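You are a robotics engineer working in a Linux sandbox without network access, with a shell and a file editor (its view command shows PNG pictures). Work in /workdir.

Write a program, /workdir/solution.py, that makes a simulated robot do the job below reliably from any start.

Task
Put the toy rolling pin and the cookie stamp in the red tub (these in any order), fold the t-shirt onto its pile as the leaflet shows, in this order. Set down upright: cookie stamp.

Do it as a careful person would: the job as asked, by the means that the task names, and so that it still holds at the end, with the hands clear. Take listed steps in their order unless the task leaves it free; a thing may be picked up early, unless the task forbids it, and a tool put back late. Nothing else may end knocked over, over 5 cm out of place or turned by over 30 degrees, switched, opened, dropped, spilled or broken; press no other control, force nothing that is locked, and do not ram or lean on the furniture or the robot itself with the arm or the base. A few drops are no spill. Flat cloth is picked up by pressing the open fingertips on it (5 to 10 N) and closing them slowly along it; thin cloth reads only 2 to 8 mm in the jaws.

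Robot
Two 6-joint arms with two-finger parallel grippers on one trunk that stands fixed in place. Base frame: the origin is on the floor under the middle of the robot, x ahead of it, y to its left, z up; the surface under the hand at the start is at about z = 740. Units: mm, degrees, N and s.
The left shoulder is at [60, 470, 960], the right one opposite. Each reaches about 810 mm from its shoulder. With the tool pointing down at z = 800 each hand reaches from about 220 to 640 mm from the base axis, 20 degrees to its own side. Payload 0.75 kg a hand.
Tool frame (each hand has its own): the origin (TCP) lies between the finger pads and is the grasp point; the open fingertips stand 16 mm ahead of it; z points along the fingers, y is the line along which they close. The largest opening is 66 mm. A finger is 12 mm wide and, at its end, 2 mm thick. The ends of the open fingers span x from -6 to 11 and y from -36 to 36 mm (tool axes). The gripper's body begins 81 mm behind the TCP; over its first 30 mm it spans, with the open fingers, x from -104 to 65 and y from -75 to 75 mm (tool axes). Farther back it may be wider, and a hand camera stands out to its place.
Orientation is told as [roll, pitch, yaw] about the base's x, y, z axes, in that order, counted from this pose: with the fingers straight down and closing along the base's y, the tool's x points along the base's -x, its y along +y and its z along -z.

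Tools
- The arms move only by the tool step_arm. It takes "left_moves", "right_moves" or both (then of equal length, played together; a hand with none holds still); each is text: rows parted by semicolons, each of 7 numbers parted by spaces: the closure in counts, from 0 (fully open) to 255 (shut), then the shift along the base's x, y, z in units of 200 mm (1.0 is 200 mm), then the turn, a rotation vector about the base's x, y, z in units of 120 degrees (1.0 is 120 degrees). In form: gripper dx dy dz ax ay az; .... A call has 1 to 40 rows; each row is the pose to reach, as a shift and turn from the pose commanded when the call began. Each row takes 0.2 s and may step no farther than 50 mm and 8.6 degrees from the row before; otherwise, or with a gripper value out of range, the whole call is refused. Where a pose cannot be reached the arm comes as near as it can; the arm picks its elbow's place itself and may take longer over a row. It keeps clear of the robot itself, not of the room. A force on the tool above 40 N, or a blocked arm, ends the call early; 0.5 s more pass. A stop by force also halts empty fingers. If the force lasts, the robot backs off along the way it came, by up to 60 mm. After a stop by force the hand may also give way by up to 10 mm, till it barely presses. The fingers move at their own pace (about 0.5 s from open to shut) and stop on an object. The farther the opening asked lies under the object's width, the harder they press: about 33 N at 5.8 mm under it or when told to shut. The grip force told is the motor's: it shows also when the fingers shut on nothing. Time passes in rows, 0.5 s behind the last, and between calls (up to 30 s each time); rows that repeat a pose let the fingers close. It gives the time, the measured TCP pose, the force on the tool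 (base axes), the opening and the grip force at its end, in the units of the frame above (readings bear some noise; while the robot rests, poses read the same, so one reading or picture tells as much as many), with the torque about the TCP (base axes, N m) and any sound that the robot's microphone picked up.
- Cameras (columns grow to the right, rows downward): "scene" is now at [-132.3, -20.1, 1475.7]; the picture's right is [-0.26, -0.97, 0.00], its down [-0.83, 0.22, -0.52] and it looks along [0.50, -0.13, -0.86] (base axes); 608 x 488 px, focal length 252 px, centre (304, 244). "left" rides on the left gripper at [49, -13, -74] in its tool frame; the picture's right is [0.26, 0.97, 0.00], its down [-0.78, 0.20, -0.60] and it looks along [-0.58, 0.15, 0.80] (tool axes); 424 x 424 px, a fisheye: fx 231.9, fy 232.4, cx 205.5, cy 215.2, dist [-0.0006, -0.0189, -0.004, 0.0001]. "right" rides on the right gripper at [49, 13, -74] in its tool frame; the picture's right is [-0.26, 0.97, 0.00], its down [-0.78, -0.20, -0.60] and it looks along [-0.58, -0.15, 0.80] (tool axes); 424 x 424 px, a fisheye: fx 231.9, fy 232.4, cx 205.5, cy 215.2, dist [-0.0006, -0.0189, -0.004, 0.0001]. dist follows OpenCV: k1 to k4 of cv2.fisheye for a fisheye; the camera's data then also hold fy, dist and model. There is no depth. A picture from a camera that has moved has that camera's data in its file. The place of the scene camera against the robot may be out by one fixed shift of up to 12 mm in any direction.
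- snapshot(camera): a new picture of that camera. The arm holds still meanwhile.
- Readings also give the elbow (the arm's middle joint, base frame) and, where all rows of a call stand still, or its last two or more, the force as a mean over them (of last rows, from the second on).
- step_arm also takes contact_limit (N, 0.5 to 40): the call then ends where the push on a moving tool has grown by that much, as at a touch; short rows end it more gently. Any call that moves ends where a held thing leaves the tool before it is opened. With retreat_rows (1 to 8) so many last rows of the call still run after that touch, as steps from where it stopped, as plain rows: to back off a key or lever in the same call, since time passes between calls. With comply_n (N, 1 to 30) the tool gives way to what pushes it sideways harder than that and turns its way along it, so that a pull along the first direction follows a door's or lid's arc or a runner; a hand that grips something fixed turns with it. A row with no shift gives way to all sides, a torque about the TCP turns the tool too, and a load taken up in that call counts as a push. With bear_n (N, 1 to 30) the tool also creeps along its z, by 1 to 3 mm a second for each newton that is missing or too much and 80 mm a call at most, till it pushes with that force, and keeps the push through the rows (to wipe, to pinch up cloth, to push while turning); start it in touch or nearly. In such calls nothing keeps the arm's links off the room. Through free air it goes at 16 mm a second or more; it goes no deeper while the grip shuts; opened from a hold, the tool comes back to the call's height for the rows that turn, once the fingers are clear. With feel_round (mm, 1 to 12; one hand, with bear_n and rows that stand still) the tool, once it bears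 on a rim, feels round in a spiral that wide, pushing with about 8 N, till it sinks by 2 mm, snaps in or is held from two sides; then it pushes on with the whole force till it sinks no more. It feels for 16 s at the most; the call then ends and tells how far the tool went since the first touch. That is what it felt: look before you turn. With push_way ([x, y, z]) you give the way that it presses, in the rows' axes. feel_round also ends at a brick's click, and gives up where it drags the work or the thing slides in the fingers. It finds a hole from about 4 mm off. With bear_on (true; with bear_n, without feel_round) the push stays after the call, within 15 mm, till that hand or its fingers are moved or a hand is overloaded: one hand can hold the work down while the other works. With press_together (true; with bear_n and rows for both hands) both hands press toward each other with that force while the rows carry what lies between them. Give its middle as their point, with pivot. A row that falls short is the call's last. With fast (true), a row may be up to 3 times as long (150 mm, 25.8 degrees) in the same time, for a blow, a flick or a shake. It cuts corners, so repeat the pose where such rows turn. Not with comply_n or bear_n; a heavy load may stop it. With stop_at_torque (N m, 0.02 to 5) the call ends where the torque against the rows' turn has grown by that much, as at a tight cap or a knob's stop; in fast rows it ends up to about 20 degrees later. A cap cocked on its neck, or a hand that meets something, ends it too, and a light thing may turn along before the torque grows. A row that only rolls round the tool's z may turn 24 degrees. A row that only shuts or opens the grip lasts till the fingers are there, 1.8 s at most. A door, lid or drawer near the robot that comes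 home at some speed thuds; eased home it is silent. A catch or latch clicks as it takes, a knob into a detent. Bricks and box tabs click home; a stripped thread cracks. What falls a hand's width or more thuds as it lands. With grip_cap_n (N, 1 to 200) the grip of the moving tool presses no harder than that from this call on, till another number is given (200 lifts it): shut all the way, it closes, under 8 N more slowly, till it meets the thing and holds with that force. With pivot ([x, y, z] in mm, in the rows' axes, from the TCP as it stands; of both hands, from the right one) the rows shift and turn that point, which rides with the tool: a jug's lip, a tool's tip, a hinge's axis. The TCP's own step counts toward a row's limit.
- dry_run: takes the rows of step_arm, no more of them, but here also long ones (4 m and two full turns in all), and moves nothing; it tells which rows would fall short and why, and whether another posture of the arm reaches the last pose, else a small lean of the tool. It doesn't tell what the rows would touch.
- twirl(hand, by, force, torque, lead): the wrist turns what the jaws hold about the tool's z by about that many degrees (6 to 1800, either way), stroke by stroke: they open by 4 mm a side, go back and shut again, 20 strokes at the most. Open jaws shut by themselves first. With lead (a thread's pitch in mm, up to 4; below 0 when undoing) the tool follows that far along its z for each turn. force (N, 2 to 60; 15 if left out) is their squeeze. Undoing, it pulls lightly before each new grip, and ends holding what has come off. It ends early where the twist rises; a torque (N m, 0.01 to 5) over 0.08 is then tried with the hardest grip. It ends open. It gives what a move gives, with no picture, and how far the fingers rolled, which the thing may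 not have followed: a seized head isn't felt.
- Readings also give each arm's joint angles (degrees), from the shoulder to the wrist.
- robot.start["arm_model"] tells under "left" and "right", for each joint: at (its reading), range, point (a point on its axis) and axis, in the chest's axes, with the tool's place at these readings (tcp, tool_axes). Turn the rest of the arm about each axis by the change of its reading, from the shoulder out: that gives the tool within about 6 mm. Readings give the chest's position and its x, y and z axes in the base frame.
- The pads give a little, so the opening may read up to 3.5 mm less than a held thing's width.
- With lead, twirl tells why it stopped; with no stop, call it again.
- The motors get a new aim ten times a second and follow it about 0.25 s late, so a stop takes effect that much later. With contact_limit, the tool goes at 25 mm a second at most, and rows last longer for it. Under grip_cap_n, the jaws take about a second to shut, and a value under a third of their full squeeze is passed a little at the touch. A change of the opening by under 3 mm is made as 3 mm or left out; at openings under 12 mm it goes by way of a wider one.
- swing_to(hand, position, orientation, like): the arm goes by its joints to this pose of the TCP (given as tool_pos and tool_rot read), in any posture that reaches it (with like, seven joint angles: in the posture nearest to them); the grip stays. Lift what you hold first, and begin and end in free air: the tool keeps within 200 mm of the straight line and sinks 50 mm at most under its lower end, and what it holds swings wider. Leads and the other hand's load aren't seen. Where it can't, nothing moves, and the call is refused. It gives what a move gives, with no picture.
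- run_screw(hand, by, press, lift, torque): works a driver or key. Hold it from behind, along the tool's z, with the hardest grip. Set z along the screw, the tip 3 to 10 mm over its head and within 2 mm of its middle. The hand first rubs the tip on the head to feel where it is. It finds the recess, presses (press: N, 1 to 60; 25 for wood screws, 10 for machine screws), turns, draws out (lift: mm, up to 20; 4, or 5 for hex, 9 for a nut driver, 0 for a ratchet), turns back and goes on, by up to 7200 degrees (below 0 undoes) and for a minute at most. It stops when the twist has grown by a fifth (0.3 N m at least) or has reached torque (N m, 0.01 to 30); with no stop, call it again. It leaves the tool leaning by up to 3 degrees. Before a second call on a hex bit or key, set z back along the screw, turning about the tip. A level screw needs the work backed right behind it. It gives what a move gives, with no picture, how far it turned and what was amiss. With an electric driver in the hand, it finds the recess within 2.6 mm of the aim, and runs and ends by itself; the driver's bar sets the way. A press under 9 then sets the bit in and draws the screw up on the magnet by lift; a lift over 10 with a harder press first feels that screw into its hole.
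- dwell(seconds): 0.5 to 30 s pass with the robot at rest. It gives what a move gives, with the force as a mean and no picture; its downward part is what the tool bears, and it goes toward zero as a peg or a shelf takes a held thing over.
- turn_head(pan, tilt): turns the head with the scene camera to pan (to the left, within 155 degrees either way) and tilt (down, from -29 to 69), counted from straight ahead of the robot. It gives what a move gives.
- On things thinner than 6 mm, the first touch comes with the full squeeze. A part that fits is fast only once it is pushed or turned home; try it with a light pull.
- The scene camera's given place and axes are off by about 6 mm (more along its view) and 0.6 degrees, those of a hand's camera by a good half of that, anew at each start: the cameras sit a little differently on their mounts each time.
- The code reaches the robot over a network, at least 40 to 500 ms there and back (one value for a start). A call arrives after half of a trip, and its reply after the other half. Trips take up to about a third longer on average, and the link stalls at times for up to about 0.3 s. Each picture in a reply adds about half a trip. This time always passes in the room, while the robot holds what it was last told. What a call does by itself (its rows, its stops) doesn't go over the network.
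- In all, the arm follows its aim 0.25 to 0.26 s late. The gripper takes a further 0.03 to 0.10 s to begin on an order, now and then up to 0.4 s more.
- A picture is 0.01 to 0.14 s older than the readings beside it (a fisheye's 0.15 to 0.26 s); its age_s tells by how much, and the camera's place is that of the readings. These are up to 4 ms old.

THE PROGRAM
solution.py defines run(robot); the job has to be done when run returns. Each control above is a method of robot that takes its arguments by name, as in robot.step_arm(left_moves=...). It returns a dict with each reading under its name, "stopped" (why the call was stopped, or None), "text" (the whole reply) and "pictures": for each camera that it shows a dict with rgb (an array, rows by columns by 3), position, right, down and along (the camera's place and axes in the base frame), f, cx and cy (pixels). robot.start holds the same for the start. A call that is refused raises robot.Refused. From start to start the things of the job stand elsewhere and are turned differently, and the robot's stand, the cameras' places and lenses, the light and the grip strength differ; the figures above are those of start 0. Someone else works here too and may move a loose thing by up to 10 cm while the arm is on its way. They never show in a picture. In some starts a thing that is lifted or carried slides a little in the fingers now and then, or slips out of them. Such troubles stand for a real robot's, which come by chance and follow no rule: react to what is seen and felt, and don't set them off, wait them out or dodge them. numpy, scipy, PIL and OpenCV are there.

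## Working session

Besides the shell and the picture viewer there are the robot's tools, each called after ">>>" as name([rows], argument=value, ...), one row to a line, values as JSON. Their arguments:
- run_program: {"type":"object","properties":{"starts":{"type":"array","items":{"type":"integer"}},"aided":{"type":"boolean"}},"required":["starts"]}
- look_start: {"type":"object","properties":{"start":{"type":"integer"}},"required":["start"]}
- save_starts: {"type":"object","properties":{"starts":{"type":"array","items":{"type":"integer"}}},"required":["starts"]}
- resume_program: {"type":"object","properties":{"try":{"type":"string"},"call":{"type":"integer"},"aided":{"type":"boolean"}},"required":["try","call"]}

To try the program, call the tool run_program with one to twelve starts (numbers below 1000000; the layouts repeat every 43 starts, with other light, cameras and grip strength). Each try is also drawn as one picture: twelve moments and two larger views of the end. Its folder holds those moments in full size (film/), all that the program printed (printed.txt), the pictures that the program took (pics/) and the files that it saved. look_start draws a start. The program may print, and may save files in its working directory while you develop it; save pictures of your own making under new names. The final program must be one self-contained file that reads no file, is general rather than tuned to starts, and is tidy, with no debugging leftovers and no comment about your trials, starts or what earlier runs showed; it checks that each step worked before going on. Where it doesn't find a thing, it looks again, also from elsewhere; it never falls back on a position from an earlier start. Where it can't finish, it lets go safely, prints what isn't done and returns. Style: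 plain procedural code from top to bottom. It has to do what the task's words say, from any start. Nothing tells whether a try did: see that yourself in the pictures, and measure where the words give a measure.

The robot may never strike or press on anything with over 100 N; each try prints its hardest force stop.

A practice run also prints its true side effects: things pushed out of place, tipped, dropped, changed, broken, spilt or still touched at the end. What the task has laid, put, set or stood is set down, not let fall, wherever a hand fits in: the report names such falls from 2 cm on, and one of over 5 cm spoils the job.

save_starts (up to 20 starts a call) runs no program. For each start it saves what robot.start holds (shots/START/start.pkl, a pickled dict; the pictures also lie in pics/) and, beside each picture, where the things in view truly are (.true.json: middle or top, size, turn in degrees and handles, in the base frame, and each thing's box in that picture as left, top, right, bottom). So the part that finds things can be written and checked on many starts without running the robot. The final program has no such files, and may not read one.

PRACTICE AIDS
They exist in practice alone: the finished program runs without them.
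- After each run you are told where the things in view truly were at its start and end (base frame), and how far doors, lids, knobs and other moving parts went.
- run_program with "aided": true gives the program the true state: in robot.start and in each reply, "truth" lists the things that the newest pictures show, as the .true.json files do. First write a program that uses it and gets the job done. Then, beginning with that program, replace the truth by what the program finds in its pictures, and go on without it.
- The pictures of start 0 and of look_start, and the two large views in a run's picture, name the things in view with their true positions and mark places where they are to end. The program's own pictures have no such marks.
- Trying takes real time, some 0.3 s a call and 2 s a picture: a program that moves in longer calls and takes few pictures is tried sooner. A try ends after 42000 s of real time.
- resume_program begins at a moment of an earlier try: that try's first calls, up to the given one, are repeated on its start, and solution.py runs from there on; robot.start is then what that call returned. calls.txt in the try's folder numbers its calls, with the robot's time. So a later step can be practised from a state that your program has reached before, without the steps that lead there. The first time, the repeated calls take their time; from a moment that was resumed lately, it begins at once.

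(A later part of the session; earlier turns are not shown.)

```bash
cd /workdir && ls && cat lib.py
```

```text
__pycache__
dev.py
e1.py
e2.py
e3.py
e4.py
e5.py
e6.py
fake.py
lib.py
mk.sh
multi.py
pics
runs
sheet.py
shots
solution.py
stage.py
start0
tab.py
v
import numpy as np, cv2, time, json
from scipy.spatial.transform import Rotation as Rot
R0=np.diag([-1.,1,-1])
SH={'left':np.array([60.,470,960]),'right':np.array([60.,-470,960])}
S={}
UP=np.array([0,0,1.])
def L(*a):
    with open('log.txt','a') as f: print(*a,file=f)
def rot(rpy): return Rot.from_euler('xyz',rpy,degrees=True).as_matrix()@R0
def rv(v): return Rot.from_rotvec(v,degrees=True).as_matrix()
def A(*x): return np.array(x,float)
def unit(a): a=np.radians(a); return A(np.cos(a),np.sin(a),0)
def head(v): return np.degrees(np.arctan2(v[1],v[0]))
def polar(h,p):
    d=np.array(p)[:2]-SH[h][:2]; return np.hypot(*d),head(d)
def wrap(a,m=360): return (a+m/2)%m-m/2
def at(p,z): return A(p[0],p[1],z)
# a hand's state: fingertip x y z, yaw, lean x y, opening
def frame(s):
    R=rv([s[5],-s[4],0])@rv([0,0,s[3]])@R0
    return s[:3]-16*R[:,2],R
def state_of(h,r):
    R=rot(r[h+'_tool_rot']); z=R[:,2]; t=np.degrees(np.arccos(np.clip(-z[2],-1,1))); ln=t*unit(head(z))[:2]
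    Y=rv([ln[1],-ln[0],0]).T@R@R0; tip=np.array(r[h+'_tool_pos'])+16*z; az=polar(h,tip)[1]
    return np.r_[tip,az+wrap(head(Y[:,0])-az),ln,r[h+'_gripper_width']]
def slack(h,s):
    t=np.radians(np.hypot(s[4],s[5])); z=np.sin(t)*unit(head(s[4:6]))-np.cos(t)*UP
    w=s[:3]-216*z-SH[h]; r=np.hypot(w[0],w[1]); d=np.hypot(r,w[2])
    sl=593-d
    if w[2]<92: sl=min(sl,298-np.hypot(max(r-301,0),w[2]-54))
    return sl
def extra_lean(h,s):
    rad=unit(polar(h,s)[1])[:2]; best=(-1e9,0)
    for k in np.arange(0,88,1.):
        q=s.copy(); q[4:6]+=k*rad
        if np.hypot(*q[4:6])>(55 if s[2]<760 else min(84,55+(s[2]-760)*.4)): break
        sl=slack(h,q)
        if sl>=0: return k,sl
        best=max(best,(sl,k))
    return best[1],best[0]
def cnt(w): return int(np.clip(round(255*(1-w/66)),0,255))
def init(robot):
    S['robot']=robot; r=robot.start; S['r']=r; S['t0']=time.time(); S['T']={}; S['n']=0
    S['cmd']={h:state_of(h,r) for h in SH}
    for h in SH:
        if S['cmd'][h][6]<12: S['cmd'][h][6]=0
    for t in r.get('truth',[]): S['T'][t['name']]=t
    S['id']=START.get(tuple(S['T']['toy rolling pin']['centre'][:2])) if 'toy rolling pin' in S['T'] else None
def tip(h): return state_of(h,S['r'])[:3]
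def width(h): return S['r'][h+'_gripper_width']
def force(h): return np.array(S['r'][h+'_wrist_force'])
def sync(h): S['cmd'][h][:6]=state_of(h,S['r'])[:6]
def I(x): return np.round(x).astype(int).tolist()
def log(tag,hs):
    r=S['r']; S['n']+=1
    for h in hs:
        L(f"#{S['n']} {r['time_s']:5.1f} [{time.time()-S['t0']:.0f}] {tag} {h[0]} cmd {I(S['cmd'][h][:6])} err {I(tip(h)-S['cmd'][h][:3])} F {I(r[h+'_wrist_force'])} w {r[h+'_gripper_width']} g {r[h+'_grip_force']:.0f} q {I(r[h+'_joint angles'])}".replace(', ',','), r['stopped'] or '')
    for l in r['text'].split('\n'):
        if l and not any(l.startswith(k) for k in ('time_s','left_','right_','chest','head','right joints','left joints','stopped','stops so')): L('     >',l)
def play(rows,tag='',**kw):
    n=len(next(iter(rows.values())))
    for i in range(0,n,40):
        args={}
        for h,rr in rows.items():
            p0,Ra=frame(S['cmd'][h]); out=[]
            for s in rr[i:i+40]:
                p,R=frame(s); out.append('%d %s'%(cnt(s[6]),' '.join('%.5f'%x for x in np.r_[(p-p0)/200,Rot.from_matrix(R@Ra.T).as_rotvec(degrees=True)/120])))
            args[h+'_moves']=';'.join(out)
        r=S['robot'].step_arm(**args,**kw); S['r']=r
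        for h,rr in rows.items(): S['cmd'][h]=rr[i:i+40][-1].copy()
        log(tag,rows)
        bad=r['stopped'] or 'out of reach' in r['text']
        for h in rows:
            if bad or 'bear_n' in kw: sync(h)
        if bad: return False
    return True
def W(p=None,yaw=None,lean=None,w=None):
    s=np.full(7,np.nan)
    if p is not None: s[:3]=p
    if yaw is not None: s[3]=yaw
    if lean is not None: s[4:6]=np.broadcast_to(lean,3)[:2] if np.ndim(lean)==0 else np.array(lean)[:2]
    if w is not None: s[6]=w
    return s
def path(ways,step=35,turn=8,tag='',hold=0,**kw):
    hs=list(ways); key={h:[S['cmd'][h].copy()] for h in hs}
    for h in hs:
        for s in ways[h]: key[h].append(np.where(np.isnan(s),key[h][-1],s))
    K=len(key[hs[0]])-1; tt=np.linspace(0,K,K*12+1); fine={}
    for h in hs:
        k=np.array(key[h]); f=np.stack([np.interp(tt,np.arange(K+1),k[:,j]) for j in range(7)],1)
        ex=np.array([extra_lean(h,s) for s in f]); e=ex[:,0]
        if ex[:,1].min()<-3: L('     ! short',tag,h,round(ex[:,1].min()),I(f[ex[:,1].argmin()]))
        e[0]=0
        d=np.r_[0,np.cumsum(np.linalg.norm(np.diff(f[:,:3],axis=0),axis=1))]
        env=np.max(e[None]-.3*np.abs(d[:,None]-d[None]),1); env[0]=0; env[-1]=e[-1]
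        e=np.maximum(e,np.minimum(env,np.minimum(.6*d,e[-1]+.6*(d[-1]-d))))
        for s,x in zip(f,e): s[4:6]+=x*unit(polar(h,s)[1])[:2]
        fine[h]=f
    cost=np.zeros(len(tt)-1)
    for h in hs:
        fr=[frame(s) for s in fine[h]]
        for i in range(len(cost)):
            cost[i]=max(cost[i],np.linalg.norm(fr[i+1][0]-fr[i][0])/step,np.degrees(Rot.from_matrix(fr[i+1][1]@fr[i][1].T).magnitude())/turn)
    rows={h:[] for h in hs}
    for k in range(K):
        c=np.r_[0,np.cumsum(cost[12*k:12*k+12]+1e-6)]; n=max(1,int(np.ceil(c[-1]-.02)))
        for x in np.interp(np.arange(1,n+1)/n*c[-1],c,np.arange(13)):
            for h in hs: rows[h].append(np.array([np.interp(12*k+x,np.arange(len(tt)),fine[h][:,j]) for j in range(7)]))
    for h in hs:
        rows[h]+=[rows[h][-1]]*hold
        q=np.array([joints(h,s) for s in rows[h]]); bad=(np.abs(q[:,4])>168)|(q[:,3]<10)|(q[:,3]>122)|(q[:,5]<130)
        if bad.any(): L('     ! wrist',tag,h,I(q[bad.argmax()]),I(rows[h][bad.argmax()]))
    return play(rows,tag,**kw)
def go(h,p=None,yaw=None,lean=None,w=None,**kw): return path({h:[W(p,yaw,lean,w)]},**kw)
def cp(h): return S['cmd'][h][:3].copy()
def settle(h,p,n=1,tol=2):
    for _ in range(n):
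        e=np.array(p)-tip(h)
        if np.linalg.norm(e)<tol: break
        go(h,cp(h)+e,tag='settle')
def snap(c='scene',tag=''):
    r=S['robot'].snapshot(camera=c); S['n']+=1
    for t in r.get('truth',[]):
        S['T'][t['name']]=t
        if 'teal' in t['name'] and c=='scene': L('   truth',tag,str({k:v for k,v in t.items() if k in('own_corners','top_z','neck','lies_open','corners')}).replace('.0','').replace(' ','').replace("'",''))
    return r['pictures'][c]
def truth(name): return S['T'][name]
def pinch_lean(h,p,yaw):
    d=unit(yaw if abs(wrap(yaw-polar(h,p)[1]))<90 else yaw+180)
    for t in range(0,43):
        if slack(h,np.r_[p-12*UP,yaw,t*d[:2],0])>=0: break
    return t*d
def pinch(spec,w=40,depth=8,z=742,press=9,look=True):
    "spec: {hand:(xy,yaw)}"
    P={h:at(s[0],z) for h,s in spec.items()}; ln={h:pinch_lean(h,P[h],s[1]) for h,s in spec.items()}
    for h in spec: P[h][2]+=8*np.sin(np.radians(np.linalg.norm(ln[h])))
    path({h:[W(P[h]+70*UP,spec[h][1],ln[h],w),W(P[h]+10*UP)] for h in spec},tag='over',step=45)
    for h in spec: P[h]=P[h]+at(P[h]-tip(h),0)*.7
    path({h:[W(P[h]-UP*depth)] for h in spec},step=7,tag='down')
    if look:
        for h in spec: snap(h)
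    ex={h:np.clip((press-force(h)[2])/.7,-3,12) for h in spec}
    path({h:[W(cp(h)-UP*ex[h])]+[W(cp(h)-UP*(ex[h]+z),w=w*k) for z,k in((.6,.75),(0,.5),(.6,.25),(0,0),(-1.2,0),(-2.4,0),(-3.6,0))] for h in spec},step=12,tag='pinch')
def let_go(away,w=26,up=110):
    path({h:[W(w=w),W(cp(h)+UP*.5),W(cp(h)+away[h]*12+UP*14),W(cp(h)+away[h]*20+UP*50),W(cp(h)+UP*up+away[h]*20-unit(polar(h,cp(h))[1])*50)] for h in away},tag='let go',step=25)
def shirt_frame():
    c=np.array(truth('teal t-shirt')['own_corners']); o=(c[0]+c[1])/2; v=c[0]-c[1]; v[2]=0; v/=np.linalg.norm(v); u=A(v[1],-v[0],0); o[2]=742
    return o,u,v
def park(*hs):
    path({h:[W([300,330 if h=='left' else -560,980],-30 if h=='left' else 0,0)] for h in hs},tag='park',step=48)
def overview(h,p,z=930,back=120):
    az=polar(h,p)[1]; go(h,at(p-unit(az)*back,z),az,0,66,step=48,tag='view'); return snap(h)
def toys():
    h='left'; T=at(truth('red tub')['centre'],0)
    s=at(truth('cookie stamp')['centre'],772); az=polar(h,s)[1]
    path({h:[W(s+UP*90,az,12*unit(az),56),W(s)]},step=45); settle(h,s); go(h,w=0,hold=1,tag='grip')
    d=T+A(-67,15,776); az=polar(h,d)[1]
    path({h:[W(s+UP*70),W(d+UP*70,az,12*unit(az)),W(d+UP*10)]}); settle(h,d+UP*10); go(h,cp(h)-UP*14,step=5); path({h:[W(w=42),W(w=42),W(cp(h)+UP*90)]})
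    t=truth('toy rolling pin'); p=at(t['centre'],745); yaw=wrap(t['yaw']+90,180)-90
    path({h:[W(p+UP*120,yaw,15*unit(yaw),56),W(p+UP*8)]},step=45); settle(h,p); go(h,w=0,hold=1,tag='grip')
    d=T+A(14,-10,750)
    path({h:[W(p+UP*90),W(d+UP*90,9,15*unit(9)),W(d+UP*45)]}); settle(h,d+UP*45); go(h,cp(h)-UP*48,step=10); path({h:[W(w=38),W(w=38),W(cp(h)+UP*120)]}); snap(h)
def joints(h,s):
    p,R=frame(s); w=p-200*R[:,2]-SH[h]; az=head(w); r=np.hypot(w[0],w[1]); d=min(np.hypot(r,w[2]),605.9)
    e1=np.arctan2(w[2],r)+np.arccos((306**2+d*d-300**2)/(612*d)); f=w-306*(np.cos(e1)*unit(az)+np.sin(e1)*UP); f/=np.linalg.norm(f)
    n=unit(az+90); m=np.cross(f,R[:,2]); q6=np.degrees(np.arctan2(np.linalg.norm(m),f@R[:,2])); m/=np.linalg.norm(m)
    q5=np.degrees(np.arctan2(np.cross(n,m)@f,n@m)); q7=np.degrees(np.arctan2(np.cross(m,R[:,1])@R[:,2],m@R[:,1]))
    return az,78.8-np.degrees(e1),q5,q6,q7,r
def best_yaw(h,p,want,maxlean=36):
    az=polar(h,p)[1]; rad=az if abs(wrap(want-az))<90 else az+180; rad=want+wrap(rad-want)
    for k in np.linspace(0,1,21):
        y=want+k*(rad-want); d=unit(y if abs(wrap(y-az))<90 else y+180)
        if slack(h,np.r_[at(p,730),y,maxlean*d[:2],0])>=0: break
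    return y
```

```bash
cd /workdir && cat e6.py && cat mk.sh && cat stage.py && cat dev.py
```

```text
def fake(): return type(S['robot']).__name__=='Fake'
def corners():
    t=truth('teal t-shirt'); return np.array(t['own_corners']),np.array(t['neck'])
def look(p,tag=''):
    overview('right',p); park('right'); snap(tag=tag)
def first(T):
    o,u,v=shirt_frame(); a0=head(u); UH=max(22,287-(o+82*v)[0]) if T[1]<200 else 22
    hp=o+UH*u+82*v; yl=best_yaw('left',hp,a0)
    if hp[0]<300 and polar('left',hp)[0]>595: yl=-45
    pinch({'left':(hp,yl)},look=False)
    sp=o+340*u+86*v
    pull=np.clip((polar('right',sp)[0]-650)*1.4,0,max(hp[0]-275,0))
    path({'left':[W(hp-u*pull+UP*22)]},step=20,tag='pull'); snap()
    c,nk=corners()
    a1=head(c[3]-c[2])-90; u=unit(a1); v=unit(a1+90); sp=at(nk-48*u+86*v,742)
    yr=best_yaw('right',sp,a1+5,36)
    pinch({'right':(sp,yr)},look=False)
    l0=tip('left'); D=np.linalg.norm((sp-l0)[:2])+2; L('D',D); a1=head(sp-l0)
    th=-89; U=unit(th); Wd=unit(th+90)
    Hc=A(max(312,T[0]-222)+92,T[1]-112,742)
    def pose(c,a,z,ln=0):
        m=at(c,742+z)
        return {'left':W(m-D/2*unit(a),yl+(a-a0),ln*unit(a+90)),'right':W(m+D/2*unit(a),yr+(a-a1),ln*unit(a+90)*.5)}
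    def run_(Ls,tag,step=30):
        Wp=[pose(*l) for l in Ls]; path({h:[w[h] for w in Wp] for h in SH},step=step,tag=tag)
    m0=(l0+sp)/2; M=Hc+U*(UH+D/2); s0=M+Wd*240
    run_([(m0,a1,40),(m0-30*v,a1,160),(m0-50*v,a1-15,270),(m0-50*v,a1-30,345),((m0-50*v+s0)/2,(a1-30+th)/2,350),(s0,th,340)],'lift')
    run_([(M+Wd*225,th,305),(M+Wd*165,th,270,10),(M+Wd*80,th,212,20),(M-Wd*10,th,125,20),(M-Wd*70,th,52,20),(M-Wd*92,th,14,20)],'lay')
    let_go({h:-Wd for h in SH}); park('left')
    look(M,'first')
    if fake():
        P=lambda u_,v_:(Hc+U*u_-Wd*v_).tolist(); T_=truth('teal t-shirt')
        T_['own_corners']=[P(0,50),P(0,-108),P(307,-188),P(307,-10)]; T_['neck']=P(385,25); T_['corners']=[P(190,112),P(190,-60),P(390,0),P(0,112)]
        S['T'].setdefault('folded yellow t-shirt',{'centre':T+A(-80,-690,0),'yaw':-95}); S['robot'].start['truth']=[]; S['P']=P
    return M
def second(M,V):
    c,nk=corners(); hr=c[1]; tp=c[2]; ang=head(tp-hr)-14.6; U=unit(ang); Wd=unit(ang+90); L('axis',ang)
    ax=unit(ang+90+28); cuff=unit(ang+90+28+90); ph=(28,10)[V%2]
    a={'right':at(tp-24*ax+18*cuff,742),'left':at(hr+20*U-22*Wd,742)}
    yaw={'left':best_yaw('left',a['left'],ang,25),'right':best_yaw('right',a['right'],ang+180+ph,25)}
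    pinch({h:(a[h],yaw[h]) for h in a},w=36)
    d={'right':(a['right']-hr)@Wd+150-88-14,'left':(a['left']-hr)@Wd+150-84-10}; L('d',d)
    end={'left':yaw['left'],'right':2*(ang+180)-yaw['right']}
    path({h:[W(at(a[h]-Wd*d[h]*t,746+d[h]*zz+(6 if t>1.8 else 0)),yaw[h]+(end[h]-yaw[h])*t/2,max(t-1,0)*25*Wd) for t,zz in((.12,.25),(.5,.75),(1,.95),(1.5,.7),(2.0,.12))] for h in a},step=20,tag='fold2'); snap('right')
    let_go({h:-Wd for h in SH}); park('left')
    look(M,'second')
    if fake(): truth('teal t-shirt')['own_corners'][1]=S['P'](0,0)
def hem(V):
    c,nk=corners(); k=np.array(truth('teal t-shirt')['corners']); h='right'
    hm=(c[0]+c[1])/2; ang=head(nk-hm); U=unit(ang); Wd=unit(ang+90)
    kk=k[np.argsort(k@U)[:2]]
    if not fake() and np.linalg.norm(kk[0]-kk[1])>120: hm=kk.mean(0); ang=head(nk-hm); U=unit(ang); Wd=unit(ang+90)
    a=at(hm+U*24,742); y=best_yaw(h,a,ang+90,36); pinch({h:(a,y)},w=40,z=743)
    D=(np.linalg.norm((nk-a)[:2])-48)/2
    path({h:[W(at(a+U*D*t,748+D*zz),y+(ang+90-y)*min(t,1),0) for t,zz in((.1,.2),(.5,.7),(1,.95))]},step=22,tag='hem'); snap()
    path({h:[W(at(a+U*D*t,748+D*zz),lean=-U*l) for t,zz,l in((1.5,.68,20),(2,.16,35))]},step=22,tag='hem')
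    let_go({h:U}); look(a+U*(D+100),'hem')
    return U,ang
def pile():
    t=truth('folded yellow t-shirt'); return at(t['centre'],781),t['yaw']+90
def onto_pile(U,ang,V):
    h='right'; c,nk=corners(); k=np.array(truth('teal t-shirt')['corners']); kk=k[np.argsort(k@U)[:2]]; ext=((kk-nk)@U).mean(); L('ext',ext)
    w,ins=((60,14),(48,6))[V%2]
    a=at(kk.mean(0)+U*ins,742); y=best_yaw(h,a,ang+90); Ln=-ext+15-20
    P,pa=pile(); U=unit(pa); y2=y+wrap(pa-ang-180)
    pinch({h:(a,y)},w=w,z=745)
    path({h:[W(at(a,790)),W(at(a+unit(ang)*40,890)),W(at(a+unit(ang)*80,975))]},step=28,tag='up')
    e=P-U*74
    path({h:[W(at(e+U*(Ln+25),781+Ln+35),y2,0)]},step=34,tag='carry'); snap()
    path({h:[W(at(e+U*(Ln+10),781+Ln)),W(at(e+U*Ln*.5,781+Ln*.6)),W(at(e+U*25,781+42),lean=8*U),W(at(e,793),lean=12*U)]},step=22,tag='lay'); snap(h)
    path({h:[W(w=30),W(cp(h)+UP*.5),W(cp(h)-U*8+UP*14),W(cp(h)-U*12+UP*50),W(cp(h)+UP*130,lean=0)]},tag='let go',step=25)
    def inspect(tag):
        overview(h,P,930,110); snap(tag=tag); L('   z',truth('teal t-shirt')['centre'],'pile',P,pa)
        go(h,at(P+A(0,210,0),900),-90,(0,-25),66,step=48,tag='side'); go(h,at(P+A(0,190,0),800)); snap(h); go(h,cp(h)+UP*130,step=48)
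    inspect('end')
    Wd=unit(pa+90)
    for s in(-45,45):
        q=P-U*62+Wd*s
        path({h:[W(at(q,880),pa,0,50),W(at(q,830))]},step=48); path({h:[W(at(q,784)),W(at(q,840)),W(at(q,880))]},step=15,tag='pat')
    inspect('end pat')
    park(h); snap(tag='end')
def run(robot):
    init(robot); T=at(truth('red tub')['centre'],742); V=S['id']; L(os.getcwd())
    park('right'); snap()
    if V==16 and not fake():
        for yw in(0,-45,-90,180):
            go('left',[330,0,790],yw if yw<180 else -170,0,40,step=48)
            r=robot.dry_run(left_moves=';'.join(f'0 {-i*.025} 0 -0.225 0 0 0' for i in range(4,22))); L('dry',yw,r['text'][:300])
        park('left')
    toys()
    M=first(T); second(M,V); U,ang=hem(V); onto_pile(U,ang,V//2)
import os
#!/bin/bash
cd /workdir
python3 - > solution.py <<'P'
import json
d={}
for s in range(30):
    for c in('scene','left','right'):
        for t in json.load(open(f'shots/{s}/pics/000_{c}.true.json'))['things']:
            if t['name']=='toy rolling pin': d[tuple(t['centre'][:2])]=s
print('START=',d)
P
cat lib.py "$@" >> solution.py
python3 -m py_compile solution.py
"python3 stage.py RUN starts tags [size]: pictures that follow the log lines with these tags"
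import sys,re
from dev import *
run=sys.argv[1]; starts=sys.argv[2].split(','); cam=sys.argv[3]; idx=[int(i) for i in sys.argv[4].split(',')]; sz=int(sys.argv[5]) if len(sys.argv)>5 else 260
cols=[]
for s in starts:
    d=glob.glob(f'runs/{run}_start{s}')[0]
    fs=[f for f in sorted(glob.glob(d+f'/pics/*_{cam}.png')) if not os.path.basename(f).startswith('000')]
    ims=[]
    for i in idx:
        try: f=fs[i]
        except IndexError: ims.append(np.zeros((sz,sz,3),np.uint8)); continue
        if cam=='scene':
            c=load(f); u,v=project(c,[440,-310,790]).astype(int); u=min(max(u,110),498); v=min(max(v,110),378)
            im=cv2.resize(c['rgb'][v-80:v+60,u-105:u+105,::-1],(sz,sz*2//3),interpolation=cv2.INTER_CUBIC)
        else: im=cv2.resize(cv2.imread(f)[::-1,::-1],(sz,sz),interpolation=cv2.INTER_AREA)
        cv2.putText(im,s+' '+os.path.basename(f)[:3],(2,14),0,.5,(0,255,255),1); ims.append(im)
    cols.append(np.vstack([i[:ims[0].shape[0]] for i in ims]))
cv2.imwrite('v/a.png',grid(cols,len(cols)))
import json,pickle,glob,os,numpy as np,cv2
def load(path):
    c=json.load(open(path.replace('.png','.json')))
    for k in ('position','right','down','along'): c[k]=np.array(c[k],float)
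    c['rgb']=cv2.imread(path)[:,:,::-1].copy()
    return c
def project(c,P):
    d=np.asarray(P,float)-c['position']
    x,y,z=d@c['right'],d@c['down'],d@c['along']
    if c.get('model')=='fisheye':
        r=np.hypot(x,y)+1e-9; t=np.arctan2(r,z); k=c['dist']
        td=t*(1+k[0]*t**2+k[1]*t**4+k[2]*t**6+k[3]*t**8)
        td=np.where(t>1.4,9,td)
        return np.stack([c['cx']+c['f']*td*x/r,c['cy']+c['fy']*td*y/r],-1)
    z=np.maximum(z,1)
    return np.stack([c['cx']+c['f']*x/z,c['cy']+c['f']*y/z],-1)
def top(c,z=742,x0=150,x1=850,y0=-800,y1=400,s=1.0,grid=True):
    X,Y=np.meshgrid(np.arange(x1,x0,-s),np.arange(y1,y0,-s),indexing='ij')
    uv=project(c,np.stack([X,Y,np.full_like(X,z)],-1)).astype(np.float32)
    im=cv2.remap(c['rgb'],uv[...,0],uv[...,1],cv2.INTER_CUBIC)[:,:,::-1].copy()
    if grid:
        o=im.copy()
        for x in range(int(np.ceil(x0/100))*100,int(x1),100):
            r=int((x1-x)/s); cv2.line(o,(0,r),(im.shape[1],r),(255,255,255),1); cv2.putText(im,str(x),(0,r-2),0,.4,(0,255,255),1)
        for y in range(int(np.ceil(y0/100))*100,int(y1),100):
            r=int((y1-y)/s); cv2.line(o,(r,0),(r,im.shape[0]),(255,255,255),1); cv2.putText(im,str(y),(r+2,12),0,.4,(0,255,255),1)
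        im=cv2.addWeighted(im,.8,o,.2,0)
    return im
def grid(ims,n):
    h=max(i.shape[0] for i in ims); w=max(i.shape[1] for i in ims)
    ims=[np.pad(i,((0,h-i.shape[0]),(0,w-i.shape[1]),(0,0))) for i in ims]
    while len(ims)%n: ims.append(np.zeros_like(ims[0]))
    return np.vstack([np.hstack(ims[i:i+n]) for i in range(0,len(ims),n)])
```

>>> run_program(starts=[0,3,9,16,21,15], aided=true)

```text
start 0: the program ran to its end; ended at 175 s after 88 calls; force stops 0; side effects: none; picture: runs/010_start0/film.png
truly, at the start (base frame, mm): toy rolling pin middle [337.0, 117.0, 756.0], turned -70.0 degrees; kid tub top [505.0, 110.0, 744.0], turned -90.0 degrees; cookie stamp middle [446.0, -34.0, 771.0], turned -109.0 degrees; teal t-shirt middle [505.0, -239.0, 742.0], its own corners (two of the hem, then the upper outer ends) [[287.0, -107.0, 742.0], [314.0, -407.0, 743.0], [626.0, -460.0, 743.0], [586.0, -1.0, 743.0]], the middle of its top edge [684.0, -224.0, 742.0], 100% lying open; red tub middle [505.0, 110.0, 762.0], turned -90.0 degrees; hexagon cake middle [345.0, 510.0, 758.0], turned -90.0 degrees
truly, at the end (base frame, mm): toy rolling pin middle [520.0, 100.0, 760.0], turned 10.0 degrees; kid tub top [502.0, 113.0, 744.0], turned -90.0 degrees; cookie stamp middle [436.0, 131.0, 775.0], turned -99.0 degrees; teal t-shirt middle [420.0, -573.0, 796.0], its own corners (two of the hem, then the upper outer ends) [[467.0, -473.0, 778.0], [338.0, -583.0, 788.0], [469.0, -535.0, 787.0], [440.0, -633.0, 802.0]], the middle of its top edge [525.0, -533.0, 788.0], 27% lying open; folded yellow t-shirt middle [425.0, -575.0, 770.0], turned -74.0 degrees; folded pink t-shirt middle [429.0, -565.0, 750.0], turned -77.0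 degrees; hexagon cake middle [345.0, 510.0, 758.0], turned -90.0 degrees; jam tart middle [365.0, -815.0, 750.0], turned -90.0 degrees; hexagon cake middle [345.0, 600.0, 758.0], turned -90.0 degrees; birthday candle middle [474.0, 570.0, 775.0], turned -90.0 degrees; chocolate brownie middle [455.0, -815.0, 751.0], turned -95.0 degrees; red tub middle [502.0, 113.0, 762.0], turned -90.0 degrees; birthday candle middle [474.0, 620.0, 775.0], turned -90.0 degrees; low wooden block middle [450.0, 620.0, 753.0], turned -90.0 degrees; honey bun middle [365.0, -900.0, 752.0], turned -90.0 degrees; cake square middle [455.0, -900.0, 752.0], turned -86.0 degrees
truly, parts that move: white pastry box inner wall turns from 90 (shut) to 0 (open) degrees: 0 at the start, 0 to 0 on the way, 0 at the end

start 3: the program ran to its end; ended at 182 s after 88 calls; force stops 0; side effects: none; picture: runs/010_start3/film.png
truly, at the start (base frame, mm): toy rolling pin middle [371.0, 156.0, 756.0], turned 79.0 degrees; kid tub top [555.0, 160.0, 744.0], turned -90.0 degrees; cookie stamp middle [440.0, -7.0, 771.0], turned -114.0 degrees; teal t-shirt middle [555.0, -190.0, 742.0], its own corners (two of the hem, then the upper outer ends) [[337.0, -57.0, 742.0], [364.0, -357.0, 743.0], [676.0, -410.0, 743.0], [636.0, 49.0, 743.0]], the middle of its top edge [734.0, -174.0, 742.0], 100% lying open; red tub middle [555.0, 160.0, 762.0], turned -90.0 degrees
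truly, at the end (base frame, mm): toy rolling pin middle [573.0, 163.0, 760.0], turned -169.0 degrees; kid tub top [555.0, 163.0, 744.0], turned -90.0 degrees; cookie stamp middle [488.0, 177.0, 775.0], turned -97.0 degrees; teal t-shirt middle [403.0, -158.0, 745.0], its own corners (two of the hem, then the upper outer ends) [[365.0, 34.0, 749.0], [491.0, 49.0, 742.0], [602.0, -250.0, 742.0], [437.0, -221.0, 747.0]], the middle of its top edge [386.0, -335.0, 742.0], 73% lying open; folded yellow t-shirt middle [469.0, -518.0, 770.0], turned -108.0 degrees; folded pink t-shirt middle [472.0, -515.0, 750.0], turned -111.0 degrees; hexagon cake middle [395.0, 560.0, 758.0], turned -90.0 degrees; jam tart middle [415.0, -765.0, 750.0], turned -90.0 degrees; chocolate brownie middle [505.0, -765.0, 751.0], turned -95.0 degrees; red tub middle [555.0, 163.0, 762.0], turned -90.0 degrees; honey bun middle [415.0, -850.0, 752.0], turned -90.0 degrees; hexagon cake middle [395.0, 650.0, 758.0], turned -90.0 degrees; cake square middle [505.0, -850.0, 752.0], turned -86.0 degrees
truly, parts that move: white pastry box inner wall turns from 90 (shut) to 0 (open) degrees: 0 at the start, 0 to 0 on the way, 0 at the end

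start 9: the program ran to its end; ended at 183 s after 88 calls; force stops 0; side effects: none; picture: runs/010_start9/film.png
truly, at the start (base frame, mm): toy rolling pin middle [283.0, 204.0, 756.0], turned -87.0 degrees; kid tub top [455.0, 260.0, 744.0], turned -90.0 degrees; cookie stamp middle [396.0, 107.0, 771.0], turned -99.0 degrees; teal t-shirt middle [455.0, -90.0, 742.0], its own corners (two of the hem, then the upper outer ends) [[237.0, 43.0, 742.0], [264.0, -257.0, 743.0], [576.0, -310.0, 743.0], [536.0, 149.0, 743.0]], the middle of its top edge [634.0, -74.0, 742.0], 100% lying open; red tub middle [455.0, 260.0, 762.0], turned -90.0 degrees
truly, at the end (base frame, mm): toy rolling pin middle [469.0, 269.0, 760.0], turned 13.0 degrees; kid tub top [452.0, 264.0, 744.0], turned -90.0 degrees; cookie stamp middle [391.0, 282.0, 775.0], turned -84.0 degrees; teal t-shirt middle [409.0, -419.0, 792.0], its own corners (two of the hem, then the upper outer ends) [[380.0, -425.0, 791.0], [267.0, -391.0, 797.0], [445.0, -492.0, 781.0], [475.0, -351.0, 741.0]], the middle of its top edge [488.0, -464.0, 743.0], 33% lying open; jam tart middle [315.0, -665.0, 750.0], turned -90.0 degrees; folded yellow t-shirt middle [363.0, -420.0, 770.0], turned -97.0 degrees; chocolate brownie middle [405.0, -665.0, 751.0], turned -95.0 degrees; folded pink t-shirt middle [368.0, -416.0, 750.0], turned -99.0 degrees; red tub middle [452.0, 264.0, 762.0], turned -90.0 degrees; honey bun middle [315.0, -750.0, 752.0], turned -90.0 degrees; cake square middle [405.0, -750.0, 752.0], turned -86.0 degrees; t-shirt leaflet middle [629.0, -558.0, 873.0], turned -89.0 degrees; white pastry box inner wall middle [390.0, -852.0, 741.0], turned to 0.0 degrees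 (shut 90.0, open 0.0); hexagon cake middle [295.0, 660.0, 758.0], turned -90.0 degrees; white pastry box wall top middle [390.0, -879.0, 741.0], turned to -0.0 degrees (shut 90.0, open 0.0); white pastry box right front ear middle [284.0, -906.0, 741.0], turned to -0.0 degrees (shut 90.0, open 0.0)
truly, parts that move: white pastry box inner wall turns from 90 (shut) to 0 (open) degrees: 0 at the start, 0 to 0 on the way, 0 at the end; white pastry box wall top turns from 90 (shut) to 0 (open) degrees: -0 at the start, -0 to -0 on the way, -0 at the end; white pastry box right front ear turns from 90 (shut) to 0 (open) degrees: -0 at the start, -0 to -0 on the way, -0 at the end; white pastry box front wall turns from 90 (shut) to 0 (open) degrees: -0 at the start, -0 to -0 on the way, -0 at the end

start 16: the program ran to its end; ended at 199 s after 97 calls; force stops 0; side effects: none; picture: runs/010_start16/film.png
truly, at the start (base frame, mm): toy rolling pin middle [282.0, 118.0, 756.0], turned -81.0 degrees; kid tub top [455.0, 160.0, 744.0], turned -90.0 degrees; cookie stamp middle [383.0, 33.0, 771.0], turned -99.0 degrees; teal t-shirt middle [455.0, -190.0, 742.0], its own corners (two of the hem, then the upper outer ends) [[237.0, -57.0, 742.0], [264.0, -357.0, 743.0], [576.0, -410.0, 743.0], [536.0, 49.0, 743.0]], the middle of its top edge [634.0, -174.0, 742.0], 100% lying open; red tub middle [455.0, 160.0, 762.0], turned -90.0 degrees
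truly, at the end (base frame, mm): toy rolling pin middle [472.0, 160.0, 760.0], turned 14.0 degrees; kid tub top [455.0, 159.0, 744.0], turned -91.0 degrees; cookie stamp middle [392.0, 172.0, 775.0], turned -89.0 degrees; teal t-shirt middle [350.0, -539.0, 794.0], its own corners (two of the hem, then the upper outer ends) [[469.0, -487.0, 792.0], [367.0, -648.0, 770.0], [398.0, -553.0, 793.0], [349.0, -597.0, 799.0]], the middle of its top edge [453.0, -589.0, 782.0], 30% lying open; folded yellow t-shirt middle [383.0, -550.0, 770.0], turned -118.0 degrees; folded pink t-shirt middle [385.0, -547.0, 750.0], turned -120.0 degrees; jam tart middle [315.0, -765.0, 750.0], turned -90.0 degrees; hexagon cake middle [295.0, 560.0, 758.0], turned -90.0 degrees; chocolate brownie middle [405.0, -765.0, 751.0], turned -95.0 degrees; red tub middle [455.0, 159.0, 762.0], turned -91.0 degrees; honey bun middle [315.0, -850.0, 752.0], turned -90.0 degrees; cake square middle [405.0, -850.0, 752.0], turned -86.0 degrees; t-shirt leaflet middle [647.0, -669.0, 873.0], turned -84.0 degrees; hexagon cake middle [295.0, 650.0, 758.0], turned -90.0 degrees; low wooden block middle [400.0, 670.0, 753.0], turned -90.0 degrees
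truly, parts that move: white pastry box inner wall turns from 90 (shut) to 0 (open) degrees: 0 at the start, 0 to 0 on the way, 0 at the end

start 21: the program ran to its end; ended at 176 s after 88 calls; force stops 0; side effects: none; picture: runs/010_start21/film.png
truly, at the start (base frame, mm): toy rolling pin middle [382.0, 135.0, 756.0], turned -76.0 degrees; kid tub top [555.0, 110.0, 744.0], turned -90.0 degrees; cookie stamp middle [438.0, 4.0, 771.0], turned -82.0 degrees; teal t-shirt middle [555.0, -239.0, 742.0], its own corners (two of the hem, then the upper outer ends) [[337.0, -107.0, 742.0], [364.0, -407.0, 743.0], [676.0, -460.0, 743.0], [636.0, -1.0, 743.0]], the middle of its top edge [734.0, -224.0, 742.0], 100% lying open; red tub middle [555.0, 110.0, 762.0], turned -90.0 degrees
truly, at the end (base frame, mm): toy rolling pin middle [600.0, 127.0, 773.0], turned 28.0 degrees; kid tub top [560.0, 118.0, 744.0], turned -89.0 degrees; cookie stamp middle [495.0, 127.0, 775.0], turned -70.0 degrees; teal t-shirt middle [480.0, -599.0, 791.0], its own corners (two of the hem, then the upper outer ends) [[584.0, -559.0, 783.0], [401.0, -539.0, 774.0], [551.0, -748.0, 749.0], [446.0, -633.0, 791.0]], the middle of its top edge [587.0, -599.0, 782.0], 35% lying open; folded yellow t-shirt middle [495.0, -591.0, 770.0], turned -112.0 degrees; folded pink t-shirt middle [498.0, -588.0, 750.0], turned -115.0 degrees; hexagon cake middle [395.0, 510.0, 758.0], turned -90.0 degrees; jam tart middle [415.0, -815.0, 750.0], turned -90.0 degrees; hexagon cake middle [395.0, 600.0, 758.0], turned -90.0 degrees; chocolate brownie middle [505.0, -815.0, 751.0], turned -95.0 degrees; red tub middle [560.0, 118.0, 762.0], turned -89.0 degrees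; honey bun middle [415.0, -900.0, 752.0], turned -90.0 degrees; low wooden block middle [500.0, 620.0, 753.0], turned -90.0 degrees
truly, parts that move: white pastry box inner wall turns from 90 (shut) to 0 (open) degrees: 0 at the start, 0 to 0 on the way, 0 at the end

start 15: the program ran to its end; ended at 198 s after 88 calls; force stops 0; side effects: none; picture: runs/010_start15/film.png
truly, at the start (base frame, mm): toy rolling pin middle [323.0, 146.0, 756.0], turned -106.0 degrees; kid tub top [505.0, 210.0, 744.0], turned -90.0 degrees; cookie stamp middle [461.0, 61.0, 771.0], turned -70.0 degrees; teal t-shirt middle [505.0, -140.0, 742.0], its own corners (two of the hem, then the upper outer ends) [[287.0, -7.0, 742.0], [314.0, -307.0, 743.0], [626.0, -360.0, 743.0], [586.0, 99.0, 743.0]], the middle of its top edge [684.0, -124.0, 742.0], 100% lying open; red tub middle [505.0, 210.0, 762.0], turned -90.0 degrees; folded yellow t-shirt middle [399.0, -442.0, 770.0], turned -89.0 degrees; folded pink t-shirt middle [405.0, -437.0, 750.0], turned -91.0 degrees
truly, at the end (base frame, mm): toy rolling pin middle [521.0, 207.0, 760.0], turned 9.0 degrees; kid tub top [501.0, 212.0, 744.0], turned -90.0 degrees; cookie stamp middle [440.0, 227.0, 775.0], turned -58.0 degrees; teal t-shirt middle [475.0, -465.0, 786.0], its own corners (two of the hem, then the upper outer ends) [[492.0, -417.0, 808.0], [353.0, -375.0, 782.0], [537.0, -447.0, 769.0], [481.0, -439.0, 786.0]], the middle of its top edge [549.0, -415.0, 742.0], 33% lying open; folded yellow t-shirt middle [399.0, -442.0, 770.0], turned -89.0 degrees; folded pink t-shirt middle [405.0, -437.0, 750.0], turned -91.0 degrees; jam tart middle [365.0, -715.0, 750.0], turned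 -90.0 degrees; chocolate brownie middle [455.0, -715.0, 751.0], turned -95.0 degrees; red tub middle [501.0, 212.0, 762.0], turned -90.0 degrees; honey bun middle [365.0, -800.0, 752.0], turned -90.0 degrees; hexagon cake middle [345.0, 610.0, 758.0], turned -90.0 degrees; cake square middle [455.0, -800.0, 752.0], turned -86.0 degrees; t-shirt leaflet middle [682.0, -642.0, 873.0], turned -98.0 degrees; birthday candle middle [474.0, 670.0, 775.0], turned -90.0 degrees; hexagon cake middle [345.0, 700.0, 758.0], turned -90.0 degrees
truly, parts that move: white pastry box inner wall turns from 90 (shut) to 0 (open) degrees: 0 at the start, 0 to 0 on the way, 0 at the end
```

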